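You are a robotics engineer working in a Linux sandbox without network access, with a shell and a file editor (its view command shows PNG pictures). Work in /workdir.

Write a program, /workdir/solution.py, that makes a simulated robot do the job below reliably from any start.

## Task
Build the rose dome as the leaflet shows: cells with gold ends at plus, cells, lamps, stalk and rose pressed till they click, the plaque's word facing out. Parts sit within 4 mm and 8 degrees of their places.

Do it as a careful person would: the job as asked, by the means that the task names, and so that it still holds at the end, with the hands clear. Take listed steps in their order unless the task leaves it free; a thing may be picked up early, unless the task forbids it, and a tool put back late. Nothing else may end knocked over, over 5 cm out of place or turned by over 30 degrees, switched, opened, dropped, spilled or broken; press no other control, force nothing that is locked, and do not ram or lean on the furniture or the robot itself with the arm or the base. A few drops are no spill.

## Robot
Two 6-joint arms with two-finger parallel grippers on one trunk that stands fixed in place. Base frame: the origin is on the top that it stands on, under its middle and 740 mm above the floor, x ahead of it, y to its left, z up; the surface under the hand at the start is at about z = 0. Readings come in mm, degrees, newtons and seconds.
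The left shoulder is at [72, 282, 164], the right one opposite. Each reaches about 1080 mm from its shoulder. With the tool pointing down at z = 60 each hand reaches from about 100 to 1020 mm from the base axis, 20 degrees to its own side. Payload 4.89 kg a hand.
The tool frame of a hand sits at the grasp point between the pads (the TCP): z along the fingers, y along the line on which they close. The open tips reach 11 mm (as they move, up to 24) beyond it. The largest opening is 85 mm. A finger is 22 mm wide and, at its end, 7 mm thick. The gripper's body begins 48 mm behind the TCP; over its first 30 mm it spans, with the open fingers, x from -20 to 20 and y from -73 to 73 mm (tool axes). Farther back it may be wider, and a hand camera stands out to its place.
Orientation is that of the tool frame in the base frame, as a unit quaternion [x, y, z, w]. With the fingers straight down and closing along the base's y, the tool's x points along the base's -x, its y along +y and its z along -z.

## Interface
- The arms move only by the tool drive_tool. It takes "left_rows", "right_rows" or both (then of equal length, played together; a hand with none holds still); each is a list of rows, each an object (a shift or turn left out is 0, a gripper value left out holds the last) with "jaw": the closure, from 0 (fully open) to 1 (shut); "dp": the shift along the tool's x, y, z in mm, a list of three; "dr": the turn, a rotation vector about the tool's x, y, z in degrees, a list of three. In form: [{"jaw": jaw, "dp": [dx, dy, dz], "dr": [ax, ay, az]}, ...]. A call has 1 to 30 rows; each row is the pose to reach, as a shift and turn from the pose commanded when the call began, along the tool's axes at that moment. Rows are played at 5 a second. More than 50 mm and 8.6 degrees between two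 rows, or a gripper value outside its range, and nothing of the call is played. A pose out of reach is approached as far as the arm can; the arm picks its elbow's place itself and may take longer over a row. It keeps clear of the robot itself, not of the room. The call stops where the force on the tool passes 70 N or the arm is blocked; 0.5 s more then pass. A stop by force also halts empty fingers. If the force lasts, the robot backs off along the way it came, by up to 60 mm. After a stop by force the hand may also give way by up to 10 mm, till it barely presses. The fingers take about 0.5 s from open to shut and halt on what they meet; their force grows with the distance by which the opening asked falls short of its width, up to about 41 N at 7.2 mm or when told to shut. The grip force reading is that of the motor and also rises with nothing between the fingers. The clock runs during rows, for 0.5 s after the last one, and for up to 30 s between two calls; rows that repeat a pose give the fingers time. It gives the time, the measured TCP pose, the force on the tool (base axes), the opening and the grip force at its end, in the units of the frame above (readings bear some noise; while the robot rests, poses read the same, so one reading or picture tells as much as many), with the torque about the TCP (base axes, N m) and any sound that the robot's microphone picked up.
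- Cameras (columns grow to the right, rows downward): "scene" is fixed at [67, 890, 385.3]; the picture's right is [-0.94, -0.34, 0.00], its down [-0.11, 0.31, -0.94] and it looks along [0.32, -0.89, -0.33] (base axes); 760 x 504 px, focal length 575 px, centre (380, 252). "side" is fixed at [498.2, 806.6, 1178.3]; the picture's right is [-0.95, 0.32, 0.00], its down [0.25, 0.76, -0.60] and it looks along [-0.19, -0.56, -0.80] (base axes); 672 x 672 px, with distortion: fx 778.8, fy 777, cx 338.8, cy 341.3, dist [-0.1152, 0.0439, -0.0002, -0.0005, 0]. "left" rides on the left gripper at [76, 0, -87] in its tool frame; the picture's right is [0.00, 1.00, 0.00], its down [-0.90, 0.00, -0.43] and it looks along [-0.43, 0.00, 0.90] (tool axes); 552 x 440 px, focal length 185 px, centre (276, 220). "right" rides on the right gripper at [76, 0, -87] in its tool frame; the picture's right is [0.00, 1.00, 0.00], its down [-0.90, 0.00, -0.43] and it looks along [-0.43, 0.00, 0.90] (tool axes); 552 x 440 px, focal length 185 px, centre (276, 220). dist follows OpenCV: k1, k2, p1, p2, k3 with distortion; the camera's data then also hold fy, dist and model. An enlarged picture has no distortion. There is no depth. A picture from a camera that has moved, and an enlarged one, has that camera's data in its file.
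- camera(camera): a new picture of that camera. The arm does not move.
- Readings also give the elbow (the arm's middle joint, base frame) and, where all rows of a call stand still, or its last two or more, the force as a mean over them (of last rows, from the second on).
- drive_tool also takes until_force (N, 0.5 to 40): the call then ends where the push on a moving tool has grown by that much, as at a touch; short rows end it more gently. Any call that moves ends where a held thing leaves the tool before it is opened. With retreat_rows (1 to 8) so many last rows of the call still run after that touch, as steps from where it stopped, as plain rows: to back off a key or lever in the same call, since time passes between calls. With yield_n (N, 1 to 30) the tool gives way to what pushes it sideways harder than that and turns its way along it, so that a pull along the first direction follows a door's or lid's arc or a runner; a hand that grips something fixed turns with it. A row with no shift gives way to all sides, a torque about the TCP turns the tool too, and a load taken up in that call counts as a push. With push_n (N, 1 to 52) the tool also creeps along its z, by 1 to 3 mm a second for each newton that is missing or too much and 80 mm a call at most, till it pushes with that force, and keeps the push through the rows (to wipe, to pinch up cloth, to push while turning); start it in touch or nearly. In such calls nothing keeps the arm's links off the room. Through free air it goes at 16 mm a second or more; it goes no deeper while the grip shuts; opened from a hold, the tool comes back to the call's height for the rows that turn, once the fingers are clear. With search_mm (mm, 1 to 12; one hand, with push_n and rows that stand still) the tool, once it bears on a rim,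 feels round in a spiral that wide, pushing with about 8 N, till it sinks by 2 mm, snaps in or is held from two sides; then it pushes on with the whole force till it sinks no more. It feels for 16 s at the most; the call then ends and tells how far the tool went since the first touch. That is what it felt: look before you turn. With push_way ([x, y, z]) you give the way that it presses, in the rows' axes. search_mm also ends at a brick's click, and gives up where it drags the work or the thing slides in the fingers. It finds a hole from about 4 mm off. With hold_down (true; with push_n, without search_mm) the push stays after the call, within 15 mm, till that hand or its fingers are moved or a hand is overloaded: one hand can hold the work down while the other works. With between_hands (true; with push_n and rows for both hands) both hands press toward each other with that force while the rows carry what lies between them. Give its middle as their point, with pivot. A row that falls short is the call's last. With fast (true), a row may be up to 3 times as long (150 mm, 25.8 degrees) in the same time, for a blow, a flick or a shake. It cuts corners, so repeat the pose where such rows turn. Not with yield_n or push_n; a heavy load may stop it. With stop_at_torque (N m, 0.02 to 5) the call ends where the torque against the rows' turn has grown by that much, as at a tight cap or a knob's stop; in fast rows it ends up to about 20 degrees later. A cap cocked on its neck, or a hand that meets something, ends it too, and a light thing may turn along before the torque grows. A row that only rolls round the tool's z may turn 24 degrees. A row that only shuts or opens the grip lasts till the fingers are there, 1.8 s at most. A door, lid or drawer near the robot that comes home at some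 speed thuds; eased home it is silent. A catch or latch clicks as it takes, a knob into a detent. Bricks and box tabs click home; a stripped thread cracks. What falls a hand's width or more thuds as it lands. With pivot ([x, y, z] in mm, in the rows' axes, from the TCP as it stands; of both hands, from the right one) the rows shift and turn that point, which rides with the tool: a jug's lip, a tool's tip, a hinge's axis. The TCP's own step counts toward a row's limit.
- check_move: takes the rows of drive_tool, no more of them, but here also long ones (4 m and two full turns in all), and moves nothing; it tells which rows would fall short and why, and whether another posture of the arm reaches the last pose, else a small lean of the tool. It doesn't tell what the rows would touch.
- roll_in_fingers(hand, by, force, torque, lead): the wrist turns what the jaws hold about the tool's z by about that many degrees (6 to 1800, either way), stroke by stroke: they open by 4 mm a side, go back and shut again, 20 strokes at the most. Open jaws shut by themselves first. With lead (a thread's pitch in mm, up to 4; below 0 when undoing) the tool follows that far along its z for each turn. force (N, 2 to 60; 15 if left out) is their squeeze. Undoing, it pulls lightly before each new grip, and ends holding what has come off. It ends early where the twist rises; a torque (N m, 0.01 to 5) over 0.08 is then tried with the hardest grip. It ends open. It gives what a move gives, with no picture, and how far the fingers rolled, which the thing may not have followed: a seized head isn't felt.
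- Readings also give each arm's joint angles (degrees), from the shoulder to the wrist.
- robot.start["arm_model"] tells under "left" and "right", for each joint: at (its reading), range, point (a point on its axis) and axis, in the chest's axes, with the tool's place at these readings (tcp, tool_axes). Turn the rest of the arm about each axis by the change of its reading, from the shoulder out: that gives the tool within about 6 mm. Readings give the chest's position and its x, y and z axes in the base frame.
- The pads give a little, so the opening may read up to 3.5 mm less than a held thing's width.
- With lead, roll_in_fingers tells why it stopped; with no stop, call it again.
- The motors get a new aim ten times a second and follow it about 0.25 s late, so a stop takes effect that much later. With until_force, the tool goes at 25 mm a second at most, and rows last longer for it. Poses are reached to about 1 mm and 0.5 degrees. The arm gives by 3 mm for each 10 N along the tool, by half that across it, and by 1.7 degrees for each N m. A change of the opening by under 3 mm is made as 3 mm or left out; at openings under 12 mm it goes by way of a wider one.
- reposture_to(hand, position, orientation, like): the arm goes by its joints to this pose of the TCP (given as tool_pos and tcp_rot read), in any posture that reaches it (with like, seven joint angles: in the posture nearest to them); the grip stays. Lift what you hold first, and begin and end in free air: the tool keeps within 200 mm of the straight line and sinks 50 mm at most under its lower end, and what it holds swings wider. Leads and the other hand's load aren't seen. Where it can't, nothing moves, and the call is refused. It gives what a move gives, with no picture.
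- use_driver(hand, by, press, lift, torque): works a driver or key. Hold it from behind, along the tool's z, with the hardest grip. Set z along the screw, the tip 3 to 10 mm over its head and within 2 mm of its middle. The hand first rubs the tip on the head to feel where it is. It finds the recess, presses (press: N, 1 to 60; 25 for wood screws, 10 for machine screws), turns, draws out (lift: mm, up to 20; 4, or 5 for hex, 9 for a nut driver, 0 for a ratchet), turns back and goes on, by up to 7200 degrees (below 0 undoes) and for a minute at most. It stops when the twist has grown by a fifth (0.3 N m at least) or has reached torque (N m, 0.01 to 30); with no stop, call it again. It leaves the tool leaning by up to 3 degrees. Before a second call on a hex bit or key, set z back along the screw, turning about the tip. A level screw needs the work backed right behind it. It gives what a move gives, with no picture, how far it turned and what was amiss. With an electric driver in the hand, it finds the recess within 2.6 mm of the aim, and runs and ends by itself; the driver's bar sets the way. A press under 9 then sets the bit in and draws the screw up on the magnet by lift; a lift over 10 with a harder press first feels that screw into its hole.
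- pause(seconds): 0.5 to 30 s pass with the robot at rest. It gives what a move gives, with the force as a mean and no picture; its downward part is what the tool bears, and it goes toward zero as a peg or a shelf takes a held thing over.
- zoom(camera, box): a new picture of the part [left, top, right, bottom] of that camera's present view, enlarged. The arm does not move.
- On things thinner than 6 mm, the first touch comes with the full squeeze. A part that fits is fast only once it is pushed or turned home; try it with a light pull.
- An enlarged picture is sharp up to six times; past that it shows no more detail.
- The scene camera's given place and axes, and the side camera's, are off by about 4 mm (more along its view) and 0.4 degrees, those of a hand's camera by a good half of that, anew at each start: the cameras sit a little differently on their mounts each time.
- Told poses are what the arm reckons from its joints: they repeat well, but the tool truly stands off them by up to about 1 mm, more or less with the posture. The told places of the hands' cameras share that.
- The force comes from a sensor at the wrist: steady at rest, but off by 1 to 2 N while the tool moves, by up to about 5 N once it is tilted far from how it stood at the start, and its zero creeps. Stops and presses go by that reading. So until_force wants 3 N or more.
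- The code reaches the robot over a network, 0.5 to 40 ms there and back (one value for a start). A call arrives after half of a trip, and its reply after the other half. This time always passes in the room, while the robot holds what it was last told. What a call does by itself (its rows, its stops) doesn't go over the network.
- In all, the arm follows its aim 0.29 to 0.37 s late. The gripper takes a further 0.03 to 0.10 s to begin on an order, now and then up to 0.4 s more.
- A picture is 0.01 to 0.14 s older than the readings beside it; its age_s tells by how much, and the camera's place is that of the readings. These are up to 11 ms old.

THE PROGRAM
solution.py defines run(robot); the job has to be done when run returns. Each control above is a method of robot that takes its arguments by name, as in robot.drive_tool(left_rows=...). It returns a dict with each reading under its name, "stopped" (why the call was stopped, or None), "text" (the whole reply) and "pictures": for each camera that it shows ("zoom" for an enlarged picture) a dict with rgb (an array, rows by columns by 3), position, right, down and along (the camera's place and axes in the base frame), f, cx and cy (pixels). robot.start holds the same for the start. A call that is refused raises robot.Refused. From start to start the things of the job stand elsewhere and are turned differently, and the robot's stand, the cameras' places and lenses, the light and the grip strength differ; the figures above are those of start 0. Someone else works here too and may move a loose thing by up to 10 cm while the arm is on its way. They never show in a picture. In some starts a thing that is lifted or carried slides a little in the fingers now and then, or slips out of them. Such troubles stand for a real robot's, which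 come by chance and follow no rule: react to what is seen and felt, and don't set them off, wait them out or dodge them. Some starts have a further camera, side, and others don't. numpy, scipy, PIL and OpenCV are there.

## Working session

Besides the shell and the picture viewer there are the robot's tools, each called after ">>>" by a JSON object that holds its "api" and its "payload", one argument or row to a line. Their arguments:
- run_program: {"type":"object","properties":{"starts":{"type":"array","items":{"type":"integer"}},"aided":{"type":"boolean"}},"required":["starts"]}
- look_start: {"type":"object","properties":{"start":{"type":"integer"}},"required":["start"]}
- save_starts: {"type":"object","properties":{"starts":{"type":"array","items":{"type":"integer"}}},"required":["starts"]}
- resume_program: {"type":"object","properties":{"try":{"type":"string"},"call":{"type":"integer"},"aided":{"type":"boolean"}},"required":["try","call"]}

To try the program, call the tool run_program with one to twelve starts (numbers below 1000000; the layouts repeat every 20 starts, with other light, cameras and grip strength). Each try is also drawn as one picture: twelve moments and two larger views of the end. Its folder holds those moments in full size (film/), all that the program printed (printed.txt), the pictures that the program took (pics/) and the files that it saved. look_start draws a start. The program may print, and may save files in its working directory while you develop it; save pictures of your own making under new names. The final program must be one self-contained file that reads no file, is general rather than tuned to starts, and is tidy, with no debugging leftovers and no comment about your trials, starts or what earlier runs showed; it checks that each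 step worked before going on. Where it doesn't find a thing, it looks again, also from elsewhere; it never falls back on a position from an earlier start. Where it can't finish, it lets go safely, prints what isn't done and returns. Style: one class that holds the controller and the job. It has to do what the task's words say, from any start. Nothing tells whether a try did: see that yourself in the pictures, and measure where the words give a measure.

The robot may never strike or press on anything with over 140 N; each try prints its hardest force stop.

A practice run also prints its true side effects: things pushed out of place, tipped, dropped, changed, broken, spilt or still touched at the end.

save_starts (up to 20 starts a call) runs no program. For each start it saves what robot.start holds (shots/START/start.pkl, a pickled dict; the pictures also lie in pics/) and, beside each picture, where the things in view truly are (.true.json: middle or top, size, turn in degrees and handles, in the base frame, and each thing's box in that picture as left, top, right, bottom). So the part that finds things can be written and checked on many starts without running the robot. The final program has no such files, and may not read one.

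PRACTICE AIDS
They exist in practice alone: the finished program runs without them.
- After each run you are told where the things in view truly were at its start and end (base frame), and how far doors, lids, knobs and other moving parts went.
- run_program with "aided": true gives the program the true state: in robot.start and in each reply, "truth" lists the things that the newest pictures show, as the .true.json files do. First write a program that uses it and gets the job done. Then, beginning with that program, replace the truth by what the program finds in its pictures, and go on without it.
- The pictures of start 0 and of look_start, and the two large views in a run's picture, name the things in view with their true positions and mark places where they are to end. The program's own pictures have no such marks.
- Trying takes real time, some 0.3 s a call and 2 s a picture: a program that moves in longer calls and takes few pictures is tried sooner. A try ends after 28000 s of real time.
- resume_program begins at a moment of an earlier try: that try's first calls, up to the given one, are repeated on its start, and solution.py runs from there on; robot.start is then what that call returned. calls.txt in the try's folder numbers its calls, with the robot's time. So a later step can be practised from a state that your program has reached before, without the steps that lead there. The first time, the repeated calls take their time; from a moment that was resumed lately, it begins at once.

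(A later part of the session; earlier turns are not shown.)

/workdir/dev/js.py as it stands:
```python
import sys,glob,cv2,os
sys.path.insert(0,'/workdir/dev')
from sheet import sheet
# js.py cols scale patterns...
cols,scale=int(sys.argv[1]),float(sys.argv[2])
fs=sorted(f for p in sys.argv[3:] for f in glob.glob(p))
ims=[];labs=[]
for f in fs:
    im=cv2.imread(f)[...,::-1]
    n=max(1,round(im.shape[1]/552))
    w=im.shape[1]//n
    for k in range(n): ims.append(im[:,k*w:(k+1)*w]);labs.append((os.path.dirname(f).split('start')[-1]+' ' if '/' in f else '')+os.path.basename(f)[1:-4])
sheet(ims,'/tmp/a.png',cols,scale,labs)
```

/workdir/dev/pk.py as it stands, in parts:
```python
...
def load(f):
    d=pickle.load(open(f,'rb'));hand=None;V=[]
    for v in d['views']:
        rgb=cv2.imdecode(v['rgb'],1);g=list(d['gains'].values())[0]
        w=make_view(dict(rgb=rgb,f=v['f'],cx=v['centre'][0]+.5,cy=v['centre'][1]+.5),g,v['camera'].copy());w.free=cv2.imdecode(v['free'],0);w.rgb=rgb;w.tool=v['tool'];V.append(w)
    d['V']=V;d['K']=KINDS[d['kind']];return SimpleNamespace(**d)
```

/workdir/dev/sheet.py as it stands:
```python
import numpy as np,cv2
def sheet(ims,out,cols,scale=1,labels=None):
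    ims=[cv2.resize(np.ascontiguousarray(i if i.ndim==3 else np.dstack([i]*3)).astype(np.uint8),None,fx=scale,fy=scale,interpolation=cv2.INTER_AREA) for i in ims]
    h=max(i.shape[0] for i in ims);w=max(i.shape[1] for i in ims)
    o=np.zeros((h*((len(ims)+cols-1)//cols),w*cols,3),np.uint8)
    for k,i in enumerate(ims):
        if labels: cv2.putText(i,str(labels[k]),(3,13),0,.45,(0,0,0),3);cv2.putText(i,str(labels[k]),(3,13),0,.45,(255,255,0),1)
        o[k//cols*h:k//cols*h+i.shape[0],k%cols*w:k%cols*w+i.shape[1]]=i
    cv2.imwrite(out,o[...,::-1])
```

```bash
cd /workdir; for s in 47 44 51 52 53 55; do echo -n "$s: "; grep -E "taps|went_in|NOCLICK" runs/040_start$s/log.txt | awk '/taps/{printf "%s:%s ",$2,$3} /went_in/&&/click/{printf "(c) "}'; echo; done; for f in runs/040*/log.txt; do awk '/press_from_above/{k=$6} /snap/&&k{printf "%s %s;", k,$0;k=""} /let_go/{if(k)print FILENAME,k,"NOCLICK";k=""}' $f | sed -E 's/ +#[0-9]+ [lr] \[[^]]*\] F//g; s/ w [^;]*//g'; echo; done; sed -n '/fetch collar/,/fetch rose/p' runs/040_start52/log.txt | grep -v "^  -> [a-z]*\[" | cut -c1-150 | head -75
```

```text
47: cell:8 cell:1 deck:1 lamp:2 lamp:1 (c) stalk:1 collar:2 rose:1 (c) plaque:1 dome:1 
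44: cell:1 cell:1 deck:1 lamp:5 (c) lamp:1 stalk:1 (c) collar:1 rose:1 (c) plaque:1 dome:1 
51: cell:1 cell:1 deck:1 lamp:1 (c) lamp:2 (c) stalk:1 (c) collar:1 rose:1 (c) plaque:1 dome:1 
52: cell:1 cell:1 deck:1 lamp:1 lamp:1 (c) stalk:1 (c) collar:12 collar:12 collar:12 collar:4 rose:1 (c) plaque:1 dome:1 
53: cell:4 cell:2 deck:1 lamp:4 (c) lamp:1 (c) stalk:1 (c) collar:1 rose:1 (c) plaque:1 plaque:1 dome:1 
55: cell:1 cell:1 deck:1 lamp:2 (c) lamp:1 stalk:1 (c) collar:1 rose:1 (c) plaque:2 dome:12 dome:1 
cell [-1.4  2.1  9.6];cell [-0.2 -1.   5.4];lamp [-2.5  2.7 19.2];
cell [ 0.2 -0.7  4.3];cell [-0.2 -0.1  3.5];lamp [-0.8  0.2 10.2];stalk [-2.6 -0.2 16. ];
cell [0.1 0.9 3.7];cell [-0.9 -1.6  5.9];
cell [0.5 0.9 3.4];cell [-0.3 -0.7  3.4];lamp [-0.4 -0.3 13.7];
cell [-1.2  2.1  9.4];cell [0.1 0.2 3.4];
cell [-2.2  1.1  7.8];cell [ 1.4 -0.1  4.5];lamp [-1.2  1.2 15.1];
#407 t556 r537 fetch collar
#413 t560 r542 update_things right 
  #422 examine collar sup 0.9 moved [-0.4  1.   2.1] [ 0.2 -0.7  0.4] [ 324.2 -389.1   16.7] err [-0.8 -1.1 -0.3] tilt 0.1/0 dyaw -0.2
  #422 examine collar sup 0.89 moved [ 0.  0. -0.] [ 0.1 -0.1 -0. ] [ 324.2 -389.1   16.7] err [-0.8 -1.1 -0.3] tilt 0.1/0 dyaw -0.2
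#422 t574 r552 direct_grasp right collar  
  -> price 0.6 open 25 tilt 0 az 56
#424 t574 r553 pick right collar 
    #426 r [ 324.8 -388.7   82.8] F [-0.5 -0.4  0.2] w 24.7 0.1  
  #427 pick collar sup 0.97 moved [ 0.5 -0.1  0. ] [-0.  0.  0.] [ 324.6 -388.8   16.7] err [-0.4 -0.8 -0.3] tilt 0.1/0 dyaw -0.2
    #428 r [ 324.6 -388.5   55.8] F [-0.7  0.3  0.8] w 24.7 0.0  
    #429 r [ 324.4 -388.9   37.2] F [-0.4  0.1  0.4] w 24.7 0.0  
    #430 r [ 324.4 -388.9   37.2] F [-0.4  0.2  0.4] w 12.9 28.8  
    #431 r [ 324.3 -388.7   77.7] F [-0.2 -0.1 -0.1] w 12.9 28.7  
#431 t586 r561 insert right 
    #434 r [292.4   9.7 207.4] F [ 0.1 -0.4  0.5] w 12.9 28.9  
  #435 refit_base base sup 0.91 moved [ 0.3  0.  -0.1] [ 0. -0.  0.] [304.8   5.6  14.9] err [ 0.8 -0.4 -0.1] tilt 0.0/0 dyaw 0.3
    #437 r [291.2   8.8 138.5] F [-0.5 -0.2  0.7] w 12.9 28.4  
  #438 refit_base base sup 0.95 moved [-0.3  0.2 -0.2] [ 0. -0. -0.] [304.5   5.3  14.8] err [ 0.5 -0.7 -0.2] tilt 0.0/0 dyaw 0.3
  #439 check_grip collar sup 0.42 moved [ 0.2 -0.4  0.4] [-0.1  5.3  0. ] [291.7   8.6 117.6] err [ 0.7  0.6 -0.4] tilt 5.5/7 dyaw 2.3
    #440 r [291.2   8.  138.5] F [0.1 0.4 0.1] w 12.9 28.3  
    #441 r [290.9   7.8 131.5] F [-0.2  0.   0.7] w 12.9 28.6  
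    #442 r [290.9   7.8 128.5] F [-0.1 -0.1  0.5] w 12.9 28.8  
    #443 r [291.2   7.5 124.4] F [-0.4  0.1  1. ] w 12.9 28.7  TOUCH
    #444 r [290.    7.5 128.2] F [-0.1  0.1  0.4] w 12.9 29.1  
    #445 r [290.4   8.2 124.1] F [-0.1  0.4  1.3] w 12.9 29.0  TOUCH
    #446 r [289.5   7.  128.3] F [-0.2  0.4 -0.1] w 12.9 28.6  
    #447 r [290.    7.6 124.2] F [0.2 0.6 1.4] w 12.9 28.7  TOUCH
    #448 r [290.3   5.6 128.4] F [-0.8  0.   0.1] w 12.9 28.9  
    #449 r [290.4   5.8 124.2] F [-0.5  0.3  1.3] w 12.9 29.1  TOUCH
    #450 r [290.4   6.9 128.6] F [ 0.   0.  -0.1] w 12.9 28.5  
    #451 r [290.4   6.8 124.1] F [-0.2 -0.6  1.4] w 12.9 28.7  TOUCH
    #452 r [291.3   8.1 129.1] F [ 0.1 -0.1  0.5] w 12.9 28.5  
    #453 r [291.6   8.3 124.1] F [0.  0.  0.8] w 12.9 28.9  TOUCH
    #454 r [289.2   9.2 129. ] F [-0.1  0.1  0.3] w 12.9 28.2  
    #455 r [289.5   8.7 124.1] F [0.  0.5 1.2] w 12.9 29.0  TOUCH
    #456 r [288.9   6.7 128.5] F [0.  0.1 0. ] w 12.9 28.7  
    #457 r [289.    7.4 124.1] F [-0.5  0.   1.2] w 12.9 28.8  TOUCH
    #458 r [290.9   5.4 128.4] F [-0.2 -0.5  0.1] w 12.9 28.5  
    #459 r [291.2   5.7 124.3] F [-0.4 -0.1  0.8] w 12.9 28.3  TOUCH
    #460 r [290.6   9.5 128.8] F [ 0.1 -0.1  0.3] w 12.9 28.6  
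    #461 r [290.8   9.5 124.1] F [0.  0.2 0.7] w 12.9 28.7  TOUCH
    #462 r [291.8   7.1 128.8] F [0.  0.2 0. ] w 12.9 28.9  
    #463 r [291.9   7.3 124.2] F [-0.3  0.   0.8] w 12.9 28.7  TOUCH
    #464 r [289.1   6.1 128.7] F [ 0.2  0.  -0.1] w 12.9 29.0  
    #465 r [289.5   6.4 124.3] F [0.3 0.2 0.8] w 12.9 28.7  TOUCH
  taps collar 12 [-1.1 -1.3 40.7] False
    #466 r [289.3   6.3 139.5] F [-0.2  0.2 -0.7] w 12.9 28.9  
  #467 refit_base base sup 0.86 moved [ 0.  -0.3 -0. ] [ 0. -0. -0.] [304.7   5.3  15. ] err [ 0.7 -0.7 -0. ] tilt 0.0/0 dyaw 0.3
  #468 check_grip collar sup 0.46 moved [ 0.  -0.1  0.3] [0.1 1.8 0.1] [290.5   7.9 118.5] err [ 1.5 -0.1 -0.5] tilt 2.1/2 dyaw 2.1
    #469 r [290.2   7.1 139.2] F [-0.2 -0.4 -0.1] w 12.9 28.6  
    #470 r [290.1   7.  131.5] F [-0.2  0.1  0.6] w 12.9 29.1  
    #471 r [291.4   7.3 129.7] F [-0.4  0.2  0.3] w 12.9 28.5  
    #472 r [291.1   6.9 123.9] F [0.1 0.2 1.3] w 12.9 28.7  TOUCH
    #473 r [290.3   6.9 129.4] F [-0.2 -0.3 -0.1] w 12.9 28.7  
    #474 r [290.3   6.7 123.8] F [-0.4 -0.1  1.2] w 12.9 29.1  TOUCH
    #475 r [290.4   8.1 129.1] F [-0.3  0.  -0.4] w 12.9 28.9  
    #476 r [290.4   7.5 124.1] F [-0.2 -0.1  1.5] w 12.9 29.2  TOUCH
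    #477 r [290.7   6.1 129.1] F [-0.4  0.4  0.2] w 12.9 29.1  
    #478 r [290.6   6.1 124.1] F [-0.4  0.   1.1] w 12.9 28.3  TOUCH
    #479 r [289.8   7.  128.7] F [-0.1  0.4 -0.1] w 12.9 28.8  
    #480 r [289.6   6.7 123.9] F [0.2 0.3 0.9] w 12.9 28.7  TOUCH
    #481 r [290.6   8.  129.3] F [-0.4  0.2  0.1] w 12.9 28.7  
    #482 r [291.    7.8 123.9] F [-0.3  0.   1.1] w 12.9 28.5  TOUCH
    #483 r [289.5   8.1 128.8] F [-0.2  0.4  0.6] w 12.9 28.5  
    #484 r [289.5   7.7 123.8] F [-0.4  0.4  1.2] w 12.9 28.9  TOUCH
    #485 r [291.7   6.4 129.2] F [-0.2  0.   0.4] w 12.9 29.5  
    #486 r [291.5   6.5 124. ] F [-0.4  0.2  1.2] w 12.9 28.7  TOUCH
    #487 r [290.2   8.3 128.6] F [-0.2  0.   0.2] w 12.9 29.2  
    #488 r [290.1   8.1 123.9] F [-0.4  0.2  1.3] w 12.9 28.4  TOUCH
    #489 r [292.5   7.4 128.7] F [0. 0. 0.] w 12.9 28.7  
    #490 r [292.4   7.3 124. ] F [-0.5  0.   1.3] w 12.9 28.5  TOUCH
    #491 r [289.7   6.  129.2] F [ 0.   0.1 -0.4] w 12.9 29.0  
    #492 r [289.7   6.  124. ] F [-0.3 -0.1  1. ] w 12.9 28.7  TOUCH
    #493 r [291.1   5.2 129.2] F [-0.3 -0.1 -0.2] w 12.9 29.0  
    #494 r [290.9   5.1 124.2] F [-0.2  0.4  0.8] w 12.9 29.0  TOUCH
```

```bash
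cd /workdir && sed -n '/fetch plaque/,/fetch dome/p' runs/040_start53/log.txt | grep -v "^  -> [a-z]*\[" | cut -c1-160 | head -90
```

```text
#491 t634 r585 fetch plaque
#497 t639 r589 update_things right 
    check: right row 13: the arm would meet the robot's body; short by 2.0 mm and 11.0 degre
  #508 examine plaque sup 0.89 moved [ 0.8  1.  -0.5] [-3.3 -1.   0.1] [ 262.6 -315.8   21.6] err [ 0.6  0.2 -0.4] tilt 0.1/0 dyaw 179.5
  #508 examine plaque sup 0.91 moved [ 0.  0. -0.] [ 0. -0. -0.] [ 262.6 -315.9   21.6] err [ 0.6  0.1 -0.4] tilt 0.1/0 dyaw 179.5
    check: right row 1: the arm would meet the robot's body; short by 1.0 mm and 7.0 degrees
  #513 face_word_out plaque sup 0.96 moved [ 0.3 -0.  -0.2] [0.3 0.1 0.4] [ 262.5 -316.2   21.3] err [ 0.5 -0.2 -0.7] tilt 0.4/0 dyaw -0.2
#513 t665 r608 direct_grasp right plaque  
  -> price 2.4 open 14 tilt 20 az 89
#515 t665 r609 pick right plaque 
    #517 r [ 262.7 -292.    96.2] F [ 1.  -0.1 -0.1] w 13.6 0.0  
  #518 pick plaque sup 0.87 moved [0.1 0.2 0.2] [-0.  0. -0.] [ 262.8 -316.    21.7] err [ 0.8  0.  -0.3] tilt 0.1/0 dyaw -0.6
    #519 r [ 263.2 -301.5   70.2] F [0.6 0.2 0.2] w 13.6 0.0  
    #520 r [ 262.5 -308.1   53.7] F [ 1.4 -0.3  0.2] w 13.6 0.1  
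    #521 r [ 262.5 -308.1   53.8] F [ 1.3 -0.3  0.2] w 2.0 25.1  
    #522 r [ 262.  -307.9   92.8] F [ 0.2 -0.8 -0.8] w 2.0 25.6  
#522 t680 r619 insert right 
    #525 r [347.2  66.9 151.6] F [-0.6 -0.4  0.8] w 2.0 25.4  
    #526 r [347.2  66.8 151.6] F [-0.8 -0.5  0.9] w 2.0 25.4  
  #527 refit_base base sup 0.88 moved [ 0.2  0.2 -0. ] [0.  0.  0.1] [282.3  37.7  15. ] err [ 0.3  0.7 -0. ] tilt 0.0/0 dyaw -0.3
    #529 r [349.5  66.5  82.9] F [0.1 0.6 1.6] w 2.0 25.4  
  #530 refit_base base sup 0.77 moved [ 0.3  0.1 -0.1] [-0.  0.  0.] [282.   37.9  14.9] err [ 0.   0.9 -0.1] tilt 0.0/0 dyaw -0.3
  #531 check_grip plaque sup 0.93 moved [ 0.3 -0.4  0.3] [-0.3 -0.1 -0.3] [345.3  73.4  50.7] err [-0.7  0.4 -0.3] tilt 0.7/0 dyaw 0.0
    #532 r [349.6  66.6  82.8] F [0.  0.1 1.3] w 2.0 25.4  
    #533 r [349.4  66.5  68.5] F [ 0.  -0.4  1.7] w 2.0 25.2  
    #534 r [349.7  67.6  64.1] F [-1.1  0.1  2. ] w 2.0 25.7  
    #535 r [349.7  66.9  51.8] F [-1.2 -0.2  2.5] w 2.0 25.4  TOUCH
  taps plaque 1 [ 0.2 -0.1 -0.3] True
  went_in plaque touch -0.34 end [ 0.4 -0.  -0.3] F 2.5  True
#535 t696 r639 let_go right 14
    #536 r [349.6  66.9  51.8] F [-1.   0.   2.3] w 2.0 25.7  
    #537 r [350.7  67.7  52.1] F [-0.6  0.1  2. ] w 14.0 0.0  
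    #538 r [358.   54.1  94.6] F [0.1 0.4 1.2] w 14.0 0.0  
#538 t701 r645 secure plaque
  #539 refit_base base sup 0.88 moved [-0.3 -0.2 -0.1] [-0.  0. -0.] [282.3  37.7  14.9] err [ 0.3  0.7 -0.1] tilt 0.0/0 dyaw -0.3
  #540 in_place plaque sup 0.96 moved [-0.1  0.1  0.2] [-6.3  0.3 -0.1] [343.9  72.8  20. ] err [-0.1 -0.2 -0. ] tilt 6.3/6 dyaw -0.4
#546 t706 r650 update_things right 
  #550 refit_base base sup 0.96 moved [-0.5 -0.2 -0. ] [ 0.  -0.   0.3] [282.7  37.4  15. ] err [ 0.7  0.4 -0. ] tilt 0.0/0 dyaw -0.0
  #551 in_place plaque sup 0.66 moved [-1.8  3.1 -0.2] [-2.7 -0.3 -0.2] [343.2  70.2  19.8] err [-0.8 -2.8 -0.2] tilt 2.8/6 dyaw -0.2
#557 t715 r658 update_things right 
  #561 refit_base base sup 0.94 moved [ 0.1  0.3 -0.1] [ 0.  -0.   0.1] [282.3  37.4  14.9] err [ 0.3  0.4 -0.1] tilt 0.0/0 dyaw 0.1
  #562 in_place plaque sup 0.64 moved [-0.9  3.2 -0.1] [-2.7 -0.3 -0.4] [342.2  71.   19.7] err [-1.8 -2.  -0.3] tilt 2.7/6 dyaw -0.2
  !! secure the plaque has not stayed in its place
#562 t719 r662 recover plaque
#564 t723 r663 fetch plaque
#572 t731 r669 update_things left 
#572 t731 r669 search_base plaque
  #581 search_base plaque sup 0.58 moved [-2.4 -1.1 -3.6] [-8.6  5.   1. ] [344.8  72.3  19.1] err [ 0.8 -0.7 -0.9] tilt 10.0/6 dyaw 0.8
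  #590 examine plaque sup 0.84 moved [-0.8  3.2  4.6] [11.6  0.5  0.2] [344.6  72.6  20.2] err [ 0.6 -0.4  0.2] tilt 7.0/6 dyaw -0.4
  #590 examine plaque sup 0.82 moved [-0.  0.  0.] [ 0.1 -0.  -0. ] [344.5  72.6  20.2] err [ 0.5 -0.4  0.2] tilt 6.9/6 dyaw -0.4
  #594 face_word_out plaque sup 0.0 moved [0. 0. 0.] [0. 0. 0.] [344.6  72.6  20.2] err [ 0.6 -0.4  0.2] tilt 7.0/6 dyaw 179.6
  #598 face_word_out plaque sup 0.77 moved [-0.2 -0.4  0.5] [-0.   0.2 -0.2] [344.9  72.7  20.8] err [ 0.9 -0.3  0.8] tilt 7.0/6 dyaw -0.6
#598 t771 r694 direct_grasp left plaque  
#598 t771 r694 direct_grasp right plaque  
#598 t771 r695 direct_grasp left plaque  6
#598 t771 r695 direct_grasp right plaque  6
#599 t771 r695 pick left plaque 
    #601 l [320.6  96.   91.6] F [ 0.8 -1.4 -0.1] w 14.4 0.0  
  #602 pick plaque sup 0.78 moved [ 0.1  0.3 -0.1] [ 0.1 -0.1  0.6] [344.3  72.6  20.1] err [ 0.3 -0.4  0.1] tilt 6.9/6 dyaw 0.2
    #603 l [329.2  86.5  67.9] F [ 0.7 -1.1 -0.2] w 14.4 0.1  
    #604 l [336.1  80.   51.6] F [ 1.1 -0.6 -0.3] w 14.0 0.0  
    #605 l [336.   80.   51.6] F [ 0.2 -0.9 -0.2] w 2.0 25.8  
    #606 l [335.8  80.   92.1] F [ 0.6 -0.7 -1.5] w 2.0 25.3  
#606 t786 r709 set_down left 
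  -> price 2.3 open 14 tilt 20 az -150
    #613 l [389.7 264.7  53.6] F [0.8 0.5 2. ] w 2.0 25.1  TOUCH
#613 t794 r719 let_go left 
    #614 l [389.5 264.7  53.6] F [0.9 0.6 1.8] w 2.0 25.7  
    #615 l [389.5 264.7  53.6] F [0.7 0.7 1.9] w 12.0 0.0  
    #616 l [407.7 275.2  93.5] F [1.1 0.4 1.1] w 12.0 0.1  
#616 t800 r723 fetch plaque
#622 t806 r728 update_things left 
#622 t806 r728 search_base plaque
  #631 search_base plaque sup 0.0 moved [-0.  0.  0.] [-0. -0. -0.] [345.1  73.8  22.9] err [ -34.9 -185.2    0.9] tilt 0.0/0 dyaw 90.1
  #640 examine plaque sup 0.87 moved [-4.7  0.2  0.2] [-4.8  0.8  0.1] [380.  258.6  22.3] err [ 0.  -0.4  0.3] tilt 1.4/0 dyaw -179.6
  #640 examine plaque sup 0.9 moved [-0. -0.  0.] [-0.   0.1  0. ] [379.9 258.7  22.1] err [-0.1 -0.3  0.1] tilt 0.3/0 dyaw -179.6
  #643 face_word_out plaque sup 1.0 moved [-0.3  0.1  0. ] [ 0.2  0.  -0.1] [380.2 258.8  22.1] err [ 0.2 -0.2  0.1] tilt 0.2/0 dyaw -179.7
  #647 face_word_out plaque sup 0.98 moved [ 0.   0.1 -0. ] [-0.1  0.   0. ] [379.9 258.8  22.1] err [-0.1 -0.2  0.1] tilt 0.2/0 dyaw 0.5
#647 t839 r750 direct_grasp left plaque  
  -> price 2.3 open 14 tilt 20 az -150
#649 t839 r751 pick left plaque 
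    #651 l [369.9 245.6  99.7] F [ 0.8 -0.2 -0.6] w 14.0 0.0  
    #652 l [359.6 246.5  95.9] F [ 0.9 -0.6 -1.3] w 14.0 0.0  
  #653 pick plaque sup 0.71 moved [ 0.2  0.5 -0. ] [-0.1  0.   0.2] [379.9 259.2  22.1] err [-0.1  0.2  0.1] tilt 0.3/0 dyaw 0.7
    #654 l [367.6 251.7  70.6] F [ 0.3 -0.8 -0.5] w 14.0 0.1  
    #655 l [372.3 254.4  54.1] F [-0.1 -1.  -0.6] w 14.0 0.0  
    #656 l [372.4 254.4  54.1] F [ 0.  -0.8 -0.3] w 2.0 25.4  
    #657 l [372.4 254.6  94.1] F [ 0.5 -0.5 -2. ] w 2.0 25.6  
#657 t858 r762 insert left 
    #660 l [349.9  66.1 152. ] F [ 0.6  1.4 -0.7] w 2.0 25.7  
```

```bash
cd /workdir && grep -h -E "in_place (stalk|plaque|lamp|rose|collar)" runs/040*/log.txt runs/03[25]*/log.txt | awk '{print $3, $0}' | sort | sed -E 's/#[0-9]+ in_place [a-z]+//; s/moved.*\] \[[^]]*\] err/err/' | cut -c1-90 | awk '{printf "%s | ", $0; if (NR%2==0) print ""}' | sed 's/  */ /g'; echo; sed -n '/fetch collar/,/fetch rose/p' runs/040_start52/log.txt | grep -v "^  -> [a-z]*\[" | cut -c1-150 | tail -32 | head -24; python3 - <<'E'
import pickle,glob
for f in sorted(glob.glob('runs/040_start52/k04*_check_grip_collar.pkl'))[:1]+sorted(glob.glob('runs/040_start52/k05*_check_grip_collar.pkl')):
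    print(f,[(t['name'],t['centre'],t['tilt']) for t in pickle.load(open(f,'rb'))['truth'] if t['name'] in('rose stalk','rose leaf collar','dome base')])
E
python3 dev/js.py 3 1.0 'runs/040_start52/v043[589]*' 'runs/040_start52/v0*in_place_stalk*' 'runs/040_start52/v0468*' 'runs/040_start52/v05*check_grip_collar*'
```

```text
collar sup 0.37 err [ 0.6 -0.1 0. ] tilt 0.4/1 dyaw -0.0 | collar sup 0.37 err [-0.1 0.1 -0.2] tilt 0.1/0 dyaw 0.1 | 
collar sup 0.35 err [-0.2 0.4 0.2] tilt 1.2/1 dyaw 0.4 | collar sup 0.37 err [-0. -0.3 -0.1] tilt 0.7/0 dyaw 0.4 | 
collar sup 0.4 err [-0.1 0. 0.2] tilt 0.4/0 dyaw 0.4 | collar sup 0.22 err [-0.1 -0.9 0.3] tilt 2.0/0 dyaw -1.6 | 
collar sup 0.3 err [ 0.5 -0.6 0. ] tilt 0.8/0 dyaw 1.2 | collar sup 0.37 err [ 0.8 -0.5 -0.2] tilt 1.0/1 dyaw -0.4 | 
lamp sup 0.63 err [ 0.7 0.5 -0.5] tilt 0.8/2 | lamp sup 0.69 err [ 1.4 -1.1 -0.5] tilt 0.8/1 | 
lamp sup 0.53 err [ 0.6 -2.5 -1.1] tilt 0.7/1 | lamp sup 0.64 err [-0.3 0.2 -0.6] tilt 0.1/3 | 
lamp sup 0.64 err [ 0.2 -0.8 -0.4] tilt 0.6/0 | lamp sup 0.74 err [ 1.3 -1.2 -0.5] tilt 1.5/1 | 
lamp sup 0.51 err [ 0. -0.2 -0.3] tilt 0.5/2 | lamp sup 0.59 err [-0.7 -0.2 0.3] tilt 1.2/2 | 
lamp sup 0.69 err [-2.4 -0. 1.3] tilt 0.8/1 | lamp sup 0.68 err [ 1.1 1.1 -0.3] tilt 0.2/2 | 
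lamp sup 0.08 err [36.7 63.3 4.3] tilt 0.2/1 | lamp sup 0.63 err [-0. -0.9 -0.3] tilt 1.1/2 | 
lamp sup 0.71 err [0.7 0.4 0.8] tilt 0.2/1 | lamp sup 0.68 err [-0.4 0. -0.3] tilt 0.7/2 | 
lamp sup 0.28 err [30.8 65.7 2.8] tilt 0.2/1 | lamp sup 0.64 err [ 1.4 0.1 -0.4] tilt 1.4/1 | 
lamp sup 0.26 err [30.6 66. 2.8] tilt 0.2/1 | lamp sup 0.62 err [-0.7 -0.2 -0. ] tilt 1.0/0 | 
lamp sup 0.68 err [ 1.2 1.7 -1.2] tilt 3.1/2 | lamp sup 0.79 err [-0.4 0. 0.1] tilt 0.6/1 | 
lamp sup 0.7 err [ 0.5 -0.3 0.2] tilt 0.2/2 | lamp sup 0.61 err [-0.2 0.2 -0.3] tilt 1.0/3 | 
lamp sup 0.53 err [ 0.1 0.8 -0.4] tilt 1.1/2 | lamp sup 0.56 err [-0.1 0.5 -0.3] tilt 3.0/4 | 
plaque sup 0.61 err [ 1.4 0. -0.1] tilt 0.3/4 dyaw 0.2 | plaque sup 0.62 err [ 0.1 -0.2 -0. ] tilt 1.0/2 dyaw 0.5 | 
plaque sup 0.69 err [ 0.7 -0.5 0.2] tilt 0.5/0 dyaw -0.3 | plaque sup 0.96 err [-0.1 -0.2 -0. ] tilt 6.3/6 dyaw -0.4 | 
plaque sup 0.66 err [-0.8 -2.8 -0.2] tilt 2.8/6 dyaw -0.2 | plaque sup 0.64 err [-1.8 -2. -0.3] tilt 2.7/6 dyaw -0.2 | 
plaque sup 0.93 err [0.6 0.1 0.1] tilt 1.9/0 dyaw -0.1 | plaque sup 0.73 err [ 0.8 -0.5 -0.1] tilt 0.4/8 dyaw -3.7 | 
plaque sup 0.82 err [ 0.4 -0.7 -0. ] tilt 1.4/0 dyaw 1.1 | plaque sup 0.95 err [ 0.9 -0.4 -0. ] tilt 0.9/3 dyaw -0.1 | 
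plaque sup 0.75 err [ 0.1 -1.1 -0.2] tilt 0.7/0 dyaw 0.4 | rose sup 0.77 err [-0.2 0.2 -0.1] tilt 0.1/1 | 
rose sup 0.02 err [49. -2.9 68. ] tilt 0.0/73 | rose sup 0.0 err [49.3 -2.6 68. ] tilt 0.0/73 | 
rose sup 0.01 err [49.4 -2.7 68. ] tilt 0.0/73 | rose sup 0.84 err [ 0.1 -0. 0.5] tilt 0.5/1 | 
rose sup 0.83 err [ 0.2 0.4 -0.9] tilt 0.3/0 | rose sup 0.8 err [-0.1 0.4 1.3] tilt 0.4/0 | 
rose sup 0.83 err [ 0.5 -0.2 1.1] tilt 0.2/1 | rose sup 0.67 err [1.2 0.7 0.3] tilt 1.1/1 | 
rose sup 0.83 err [ 0.5 -0.5 1. ] tilt 0.3/1 | rose sup 0.87 err [ 0.5 -0.9 1.1] tilt 0.5/0 | 
stalk sup 0.2 err [1.4 0. 0. ] tilt 0.4/1 | stalk sup 0.13 err [-0.5 0.5 -0.1] tilt 2.8/1 | 
stalk sup 0.15 err [ 0. -0.2 1.1] tilt 0.6/0 | stalk sup 0.19 err [-1.6 -1.7 3.1] tilt 0.6/2 | 
stalk sup 0.28 err [-1.1 0.1 1. ] tilt 1.5/1 | stalk sup 0.16 err [-0.3 0.4 1.1] tilt 1.3/2 | 
stalk sup 0.15 err [ 1.5 -0.5 1.3] tilt 0.7/0 | stalk sup 0.17 err [ 1.8 -0.7 1. ] tilt 3.6/1 | 
stalk sup 0.15 err [0.6 0.3 1.2] tilt 1.2/1 | 
  #576 pick collar sup 0.92 moved [ 0.2  0.4 -0.2] [ 0.  -0.   0.1] [458.7 -60.7   8.6] err [ 0.7 -1.7 -0.4] tilt 0.3/0 dyaw 0.3
    #577 r [458.6 -60.8  47.7] F [-0.3  0.4  0.5] w 25.5 0.2  
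    #578 r [458.5 -60.8  29.5] F [-0.7  0.   0.3] w 25.5 0.0  
    #579 r [458.5 -60.8  29.6] F [-0.6 -0.4  0.6] w 12.9 29.1  
    #580 r [458.3 -60.5  69.8] F [-0.5  0.1 -0.6] w 12.9 28.7  
#580 t809 r796 insert right 
    #583 r [291.8  10.1 208.9] F [-0.1  0.1 -0.4] w 12.9 29.2  
  #584 refit_base base sup 0.92 moved [ 0.2 -0.1  0. ] [ 0. -0. -0.] [304.9   5.5  15. ] err [ 0.9 -0.5  0. ] tilt 0.0/0 dyaw 0.3
    #586 r [291.9   9.  138.6] F [-0.6  0.   0.4] w 12.9 28.6  
  #587 refit_base base sup 0.93 moved [-0.2  0.1 -0.1] [ 0. -0. -0.] [304.7   5.4  14.9] err [ 0.7 -0.6 -0.1] tilt 0.0/0 dyaw 0.2
  #588 check_grip collar sup 0.45 moved [-0.2 -0.4 -0.1] [-0.1  0.1  0.1] [292.4   9.3 117.7] err [ 1.4 -0.7 -0.3] tilt 0.0/0 dyaw 0.1
    #589 r [291.9   9.  138.7] F [-0.5  0.4  0.5] w 12.9 29.1  
    #590 r [291.5   8.9 132. ] F [-0.2 -0.1  0.1] w 12.9 28.9  
    #591 r [291.3   9.6 128.8] F [0.  0.1 0.3] w 12.9 28.7  
    #592 r [291.2   9.8 124.4] F [-0.4  0.2  1.1] w 12.9 29.5  TOUCH
    #593 r [291.4   8.8 128.7] F [-0.4  0.3  0.4] w 12.9 28.7  
    #594 r [291.7   8.6 124.3] F [-0.6 -0.7  1.1] w 12.9 28.6  TOUCH
    #595 r [290.7   8.6 129.3] F [-0.5  0.4 -0.2] w 12.9 28.3  
    #596 r [290.5   8.9 124.4] F [-0.8 -0.2  1. ] w 12.9 29.1  TOUCH
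    #597 r [292.5  10.  129. ] F [-1.  -0.2 -0.1] w 12.9 28.9  
    #598 r [292.5   9.9  98.2] F [-0.4  0.2  0.7] w 12.9 29.3  
    #599 r [292.7   9.8  83.4] F [-0.2  0.2  0.7] w 12.9 28.6  TOUCH
  taps collar 4 [ 1.4  0.6 -0.4] True
  went_in collar touch -0.41 end [ 1.4  0.6 -0.4] F 0.7  True
runs/040_start52/k0439_check_grip_collar.pkl [('dome base', [304.0, 6.0, 15.0], 0), ('rose leaf collar', [291.0, 8.0, 118.0], 7), ('rose stalk', [292.0, 11.0, 57.0], 1)]
runs/040_start52/k0588_check_grip_collar.pkl [('dome base', [304.0, 6.0, 15.0], 0), ('rose leaf collar', [291.0, 10.0, 118.0], 0), ('rose stalk', [292.0, 11.0, 57.0], 2)]
```

View /tmp/a.png

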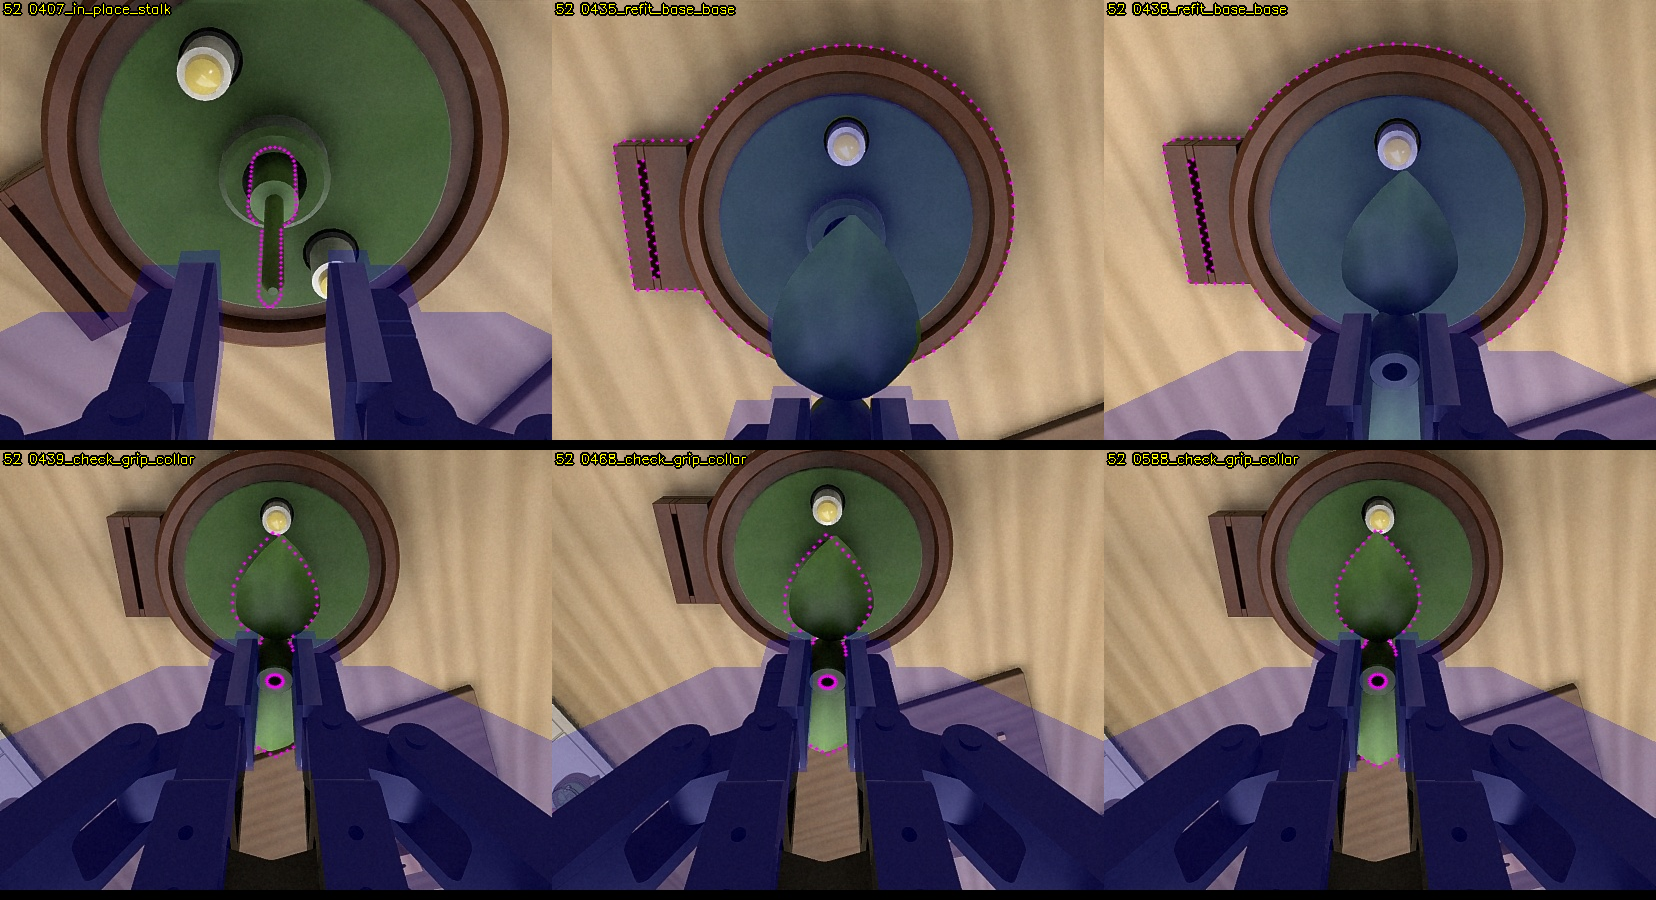

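```bash
cd /workdir && python3 - <<'E'
import pickle,glob
for f in sorted(glob.glob('runs/0[34]*/k*_in_place_plaque.pkl')):
    print(f[5:22],[(t['centre'],t['yaw'],t['tilt']) for t in pickle.load(open(f,'rb'))['truth'] if t['name'] in('brass plaque','dome base')])
E
sed -n '/pick right dome/,$p' runs/040_start55/log.txt | cut -c1-150 | sed -n '8,24p;38,56p';  sed -n '/insert/,/taps/p' runs/040_start47/log.txt | head -28 | cut -c1-150; grep -h -A3 "let_go .* 14" runs/040*/log.txt | cut -c1-100
```

```text
032_start51/k0600 [([396.0, 35.0, 15.0], 92.0, 0), ([470.0, 36.0, 20.0], 92.0, 8)]
035_start46/k0605 [([291.0, -12.0, 15.0], 8.0, 0), ([300.0, -84.0, 20.0], 7.0, 0)]
040_start44/k0570 [([257.0, 83.0, 15.0], -84.0, 0), ([185.0, 74.0, 20.0], -84.0, 0)]
040_start47/k0537 [([306.0, 2.0, 15.0], 57.0, 0), ([366.0, -37.0, 20.0], 58.0, 2)]
040_start51/k0492 [([402.0, 35.0, 15.0], 92.0, 0), ([473.0, 37.0, 20.0], 92.0, 4)]
040_start52/k0702 [([304.0, 6.0, 15.0], 72.0, 0), ([374.0, -16.0, 20.0], 72.0, 0)]
040_start53/k0540 [([282.0, 37.0, 15.0], 120.0, 0), ([344.0, 73.0, 20.0], 120.0, 6)]
040_start53/k0551 [([282.0, 37.0, 15.0], 120.0, 0), ([344.0, 73.0, 20.0], 120.0, 6)]
040_start53/k0562 [([282.0, 37.0, 15.0], 120.0, 0), ([344.0, 73.0, 20.0], 120.0, 6)]
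040_start53/k0674 [([282.0, 38.0, 15.0], 120.0, 0), ([345.0, 75.0, 20.0], 120.0, 3)]
040_start55/k0537 [([384.0, 44.0, 15.0], -24.0, 0), ([354.0, -22.0, 20.0], -24.0, 0)]
#562 t729 r710 insert right 
    #565 r [389.1  56.7 390.3] F [-0.1 -1.2 -1.8] w 22.1 27.7  
  #566 refit_base base sup 0.88 moved [-0.1  1.8  0.6] [ 0.  -0.  -0.1] [384.7  45.6  15.6] err [0.7 1.6 0.6] tilt 0.0/0 dyaw -0.1
    #568 r [390.   56.1 321.2] F [-0.3 -0.9 -1.4] w 22.1 27.8  
  #569 refit_base base sup 0.91 moved [ 0.2 -0.1  0.6] [ 0. -0. -0.] [384.9  45.5  15.6] err [0.9 1.5 0.6] tilt 0.0/0 dyaw -0.1
  #570 check_grip dome sup 0.74 moved [ 0.6  0.3 -0.8] [ 0.3 -0.1  0. ] [389.8  56.3 235.1] err [-0.2  0.3  1.1] tilt 0.5/0
    #571 r [391.4  57.9 320.7] F [-0.3 -1.  -1.6] w 22.1 27.9  
    #572 r [391.8  58.5 202.9] F [-0.3 -0.3 -1.5] w 22.1 28.0  
    #573 r [391.8  58.1 200.1] F [-0.5 -0.3 -1.7] w 22.1 27.7  
    #574 r [391.5  58.3 196.6] F [-0.3 -0.6  0. ] w 22.1 27.6  TOUCH
    #575 r [391.2  57.1 199.6] F [ 0.1 -0.3 -1.6] w 22.1 27.3  
    #576 r [391.   57.1 196.7] F [ 0.  -0.3 -1.1] w 22.1 28.2  TOUCH
    #577 r [390.7  57.7 199.1] F [-0.4 -0.3 -1.6] w 22.1 27.6  
    #578 r [390.4  57.8 196.7] F [-0.3 -0.6 -1.4] w 22.1 27.7  TOUCH
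    #579 r [392.6  57.6 199.7] F [-0.5 -0.3 -1.6] w 22.1 27.8  
    #580 r [392.5  57.7 196.9] F [-0.5 -0.4 -1.5] w 22.1 28.1  TOUCH
    #581 r [390.8  59.  199.4] F [-0.4 -0.6 -2. ] w 22.1 28.2  
    #595 r [393.4  56.9 199.8] F [-0.7 -0.5 -2.1] w 22.1 27.7  
    #596 r [393.3  57.  196.7] F [-0.4 -0.3  0.1] w 22.1 27.8  TOUCH
  taps dome 12 [ 1.9 -1.   6. ] False
    #597 r [393.2  56.8 211.8] F [-0.7 -0.2 -1.7] w 22.1 27.8  
  #598 refit_base base sup 0.75 moved [-0.2 -0.6  0.2] [0.  0.  0.1] [384.5  45.   15.2] err [0.5 1.  0.2] tilt 0.0/0 dyaw 0.0
  #599 check_grip dome sup 0.82 moved [ 0.2  0.2 -0.2] [-0.  -0.1 -0. ] [392.8  57.1 125.9] err [-0.2  0.1  0.9] tilt 0.6/0
    #600 r [391.8  57.4 211.7] F [-0.4 -0.8 -1.6] w 22.1 27.9  
    #601 r [391.6  57.3 202.5] F [-0.2 -0.2 -1.3] w 22.1 27.3  
    #602 r [391.6  57.3 198.8] F [ 0.  -0.5 -1.3] w 22.1 28.2  
    #603 r [391.6  57.4 191. ] F [-0.1 -0.8 -1.4] w 22.1 27.3  TOUCH
  taps dome 1 [ 0.4 -0.1  0.9] True
  went_in dome touch 0.86 end [ 0.6 -0.3  0.9] F -1.4  True
#603 t786 r773 let_go right 40
    #604 r [391.5  57.4 190.7] F [-0.3 -0.7 -0.8] w 22.1 28.0  
    #605 r [391.1  58.4 191. ] F [ 0.2 -0.7  0.1] w 40.1 0.1  
    #606 r [391.4  57.9 235.9] F [ 0.2 -0.7 -0.2] w 40.1 0.1  
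#606 t792 r777 secure dome
  #607 refit_base base sup 0.8 moved [ 0.5 -0.1  0.5] [ 0.  -0.  -0.1] [384.9  44.7  15.5] err [0.9 0.7 0.5] tilt 0.0/0 dyaw -0.0
  #608 in_place dome sup 0.84 moved [0.4 0.2 0.2] [-0.  -0.1  0. ] [390.7  57.1 104.7] err [-0.3  0.1  0.7] tilt 0.1/0
#65 t102 r100 insert left 
    #68 l [283.8  73.2 118.2] F [-0.4 -0.4  0. ] w 14.0 34.8  
    #69 l [277.2  21.1 130.9] F [ 0.3 -0.7  0.5] w 14.0 34.7  
    #70 l [271.   22.3 132.7] F [-0.2 -0.8  0.4] w 14.0 34.4  
  #71 refit_base base sup 0.9 moved [ 0.7 -0.1  0.3] [ 0.  -0.   0.1] [306.8   0.7  15.3] err [0.8 0.7 0.3] tilt 0.0/0 dyaw -0.3
    #73 l [271.2  22.1  64. ] F [ 0.1 -0.9  0.5] w 14.0 34.9  
  #74 refit_base base sup 0.88 moved [-0.  -0.2  0.4] [ 0.  -0.  -0.1] [306.9   0.6  15.4] err [0.9 0.6 0.4] tilt 0.0/0 dyaw -0.3
  #75 check_grip cell sup 0.7 moved [ 0.3 -0.2 -0.1] [0.  0.7 0.1] [271.4  22.9  44.3] err [1.4 0.9 0.3] tilt 89.3/3
    #76 l [271.3  22.2  64. ] F [ 0.  -0.8  0.7] w 14.0 34.5  
    #77 l [271.9  22.4  52.9] F [-0.5 -0.7  0.4] w 14.0 34.4  
    #78 l [271.1  21.4  50.4] F [ 0.  -1.1  0.3] w 14.0 34.4  
    #79 l [271.5  22.3  45. ] F [ 0.  -1.1  0.4] w 14.0 35.2  TOUCH
    #80 l [272.5  21.3  50.4] F [-0.1 -0.4  0.4] w 14.0 34.2  
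    #81 l [271.8  21.7  45.7] F [-0.4 -0.8  0.9] w 14.0 34.6  TOUCH
    #82 l [273.1  22.   50.8] F [-0.3 -0.9  0.3] w 14.0 34.5  
    #83 l [272.7  22.3  46.2] F [-0.7 -0.5  0.6] w 14.0 35.0  TOUCH
    #84 l [271.9  23.   50.6] F [ 0.2 -1.1  0.9] w 14.0 34.4  
    #85 l [271.8  22.8  43.4] F [ 0.2 -1.3  0.4] w 14.0 34.6  TOUCH
    #86 l [270.8  21.9  50.9] F [-0.2 -0.5  0.3] w 14.0 34.6  
    #87 l [271.   22.1  45.4] F [ 0.4 -0.6  0.7] w 14.0 34.4  TOUCH
    #88 l [270.9  21.   50.2] F [-0.2 -0.9  0.3] w 14.0 34.5  
    #89 l [271.3  21.4  45.9] F [ 0.5 -0.5  0.3] w 14.0 35.1  TOUCH
    #90 l [270.3  21.9  50.8] F [-0.1 -1.2  0.8] w 14.0 35.0  
    #91 l [270.8  22.2  45.1] F [ 0.5 -0.7  0.7] w 14.0 35.2  TOUCH
    #92 l [270.6  23.6  50.2] F [ 0.2 -1.3  0.4] w 14.0 34.6  
    #93 l [271.2  22.9  38.4] F [ 1.2 -2.2 -0.5] w 14.0 34.8  TOUCH
  taps cell 8 [-0.6  0.7  4.7] True
#147 t213 r198 insert left 
#565 t754 r761 let_go right 14
    #566 r [184.7  84.   51.9] F [-0.8 -0.7  1.5] w 2.0 28.0  
    #567 r [184.7  84.   51.9] F [-0.7 -0.3  1.5] w 14.0 0.2  
    #568 r [183.1 100.6  93.3] F [-0.2 -0.5  0.7] w 14.0 0.2  
--
#532 t717 r683 let_go right 14
    #533 r [362.4 -44.2  51.2] F [0.8 0.4 2.4] w 2.0 28.2  
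    #534 r [362.4 -44.2  51.1] F [0.7 0.6 2.3] w 14.0 0.1  
    #535 r [355.4 -56.4  93.9] F [0.4 1.5 1.2] w 14.0 0.0  
--
#487 t645 r629 let_go right 14
    #488 r [475.6  28.5  52. ] F [-0.3  0.  -0.9] w 2.0 33.6  
    #489 r [475.6  28.5  51.9] F [-0.2 -0.6 -1.3] w 14.0 0.1  
    #490 r [475.8  12.6  94.4] F [-0.4 -0.8 -1.1] w 14.0 0.1  
--
#697 t960 r939 let_go right 14
    #698 r [371.  -25.6  53.3] F [ 0.  -0.1  1.2] w 1.9 22.9  
    #699 r [371.  -25.7  53.3] F [ 0.3 -0.1  0.7] w 14.1 0.1  
    #700 r [365.4 -41.4  95. ] F [ 0.3  0.  -0.7] w 14.1 0.1  
--
#535 t696 r639 let_go right 14
    #536 r [349.6  66.9  51.8] F [-1.   0.   2.3] w 2.0 25.7  
    #537 r [350.7  67.7  52.1] F [-0.6  0.1  2. ] w 14.0 0.0  
    #538 r [358.   54.1  94.6] F [0.1 0.4 1.2] w 14.0 0.0  
--
#669 t871 r780 let_go left 14
    #670 l [350.3  65.1  53. ] F [0.5 1.4 1.1] w 2.0 25.4  
    #671 l [350.3  65.1  53. ] F [0.7 1.3 0.8] w 14.0 0.1  
    #672 l [359.7  50.6  94.4] F [ 0.3  1.7 -0.2] w 14.0 0.1  
--
#532 t694 r677 let_go right 14
    #533 r [346.5 -18.7  52.3] F [ 0.  -0.3  2. ] w 2.0 21.7  
    #534 r [346.6 -18.7  52.3] F [ 0.1 -0.6  1.7] w 13.9 0.1  
    #535 r [331.7 -12.7  95.1] F [-0.3 -0.8  1.4] w 13.9 0.1  
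```

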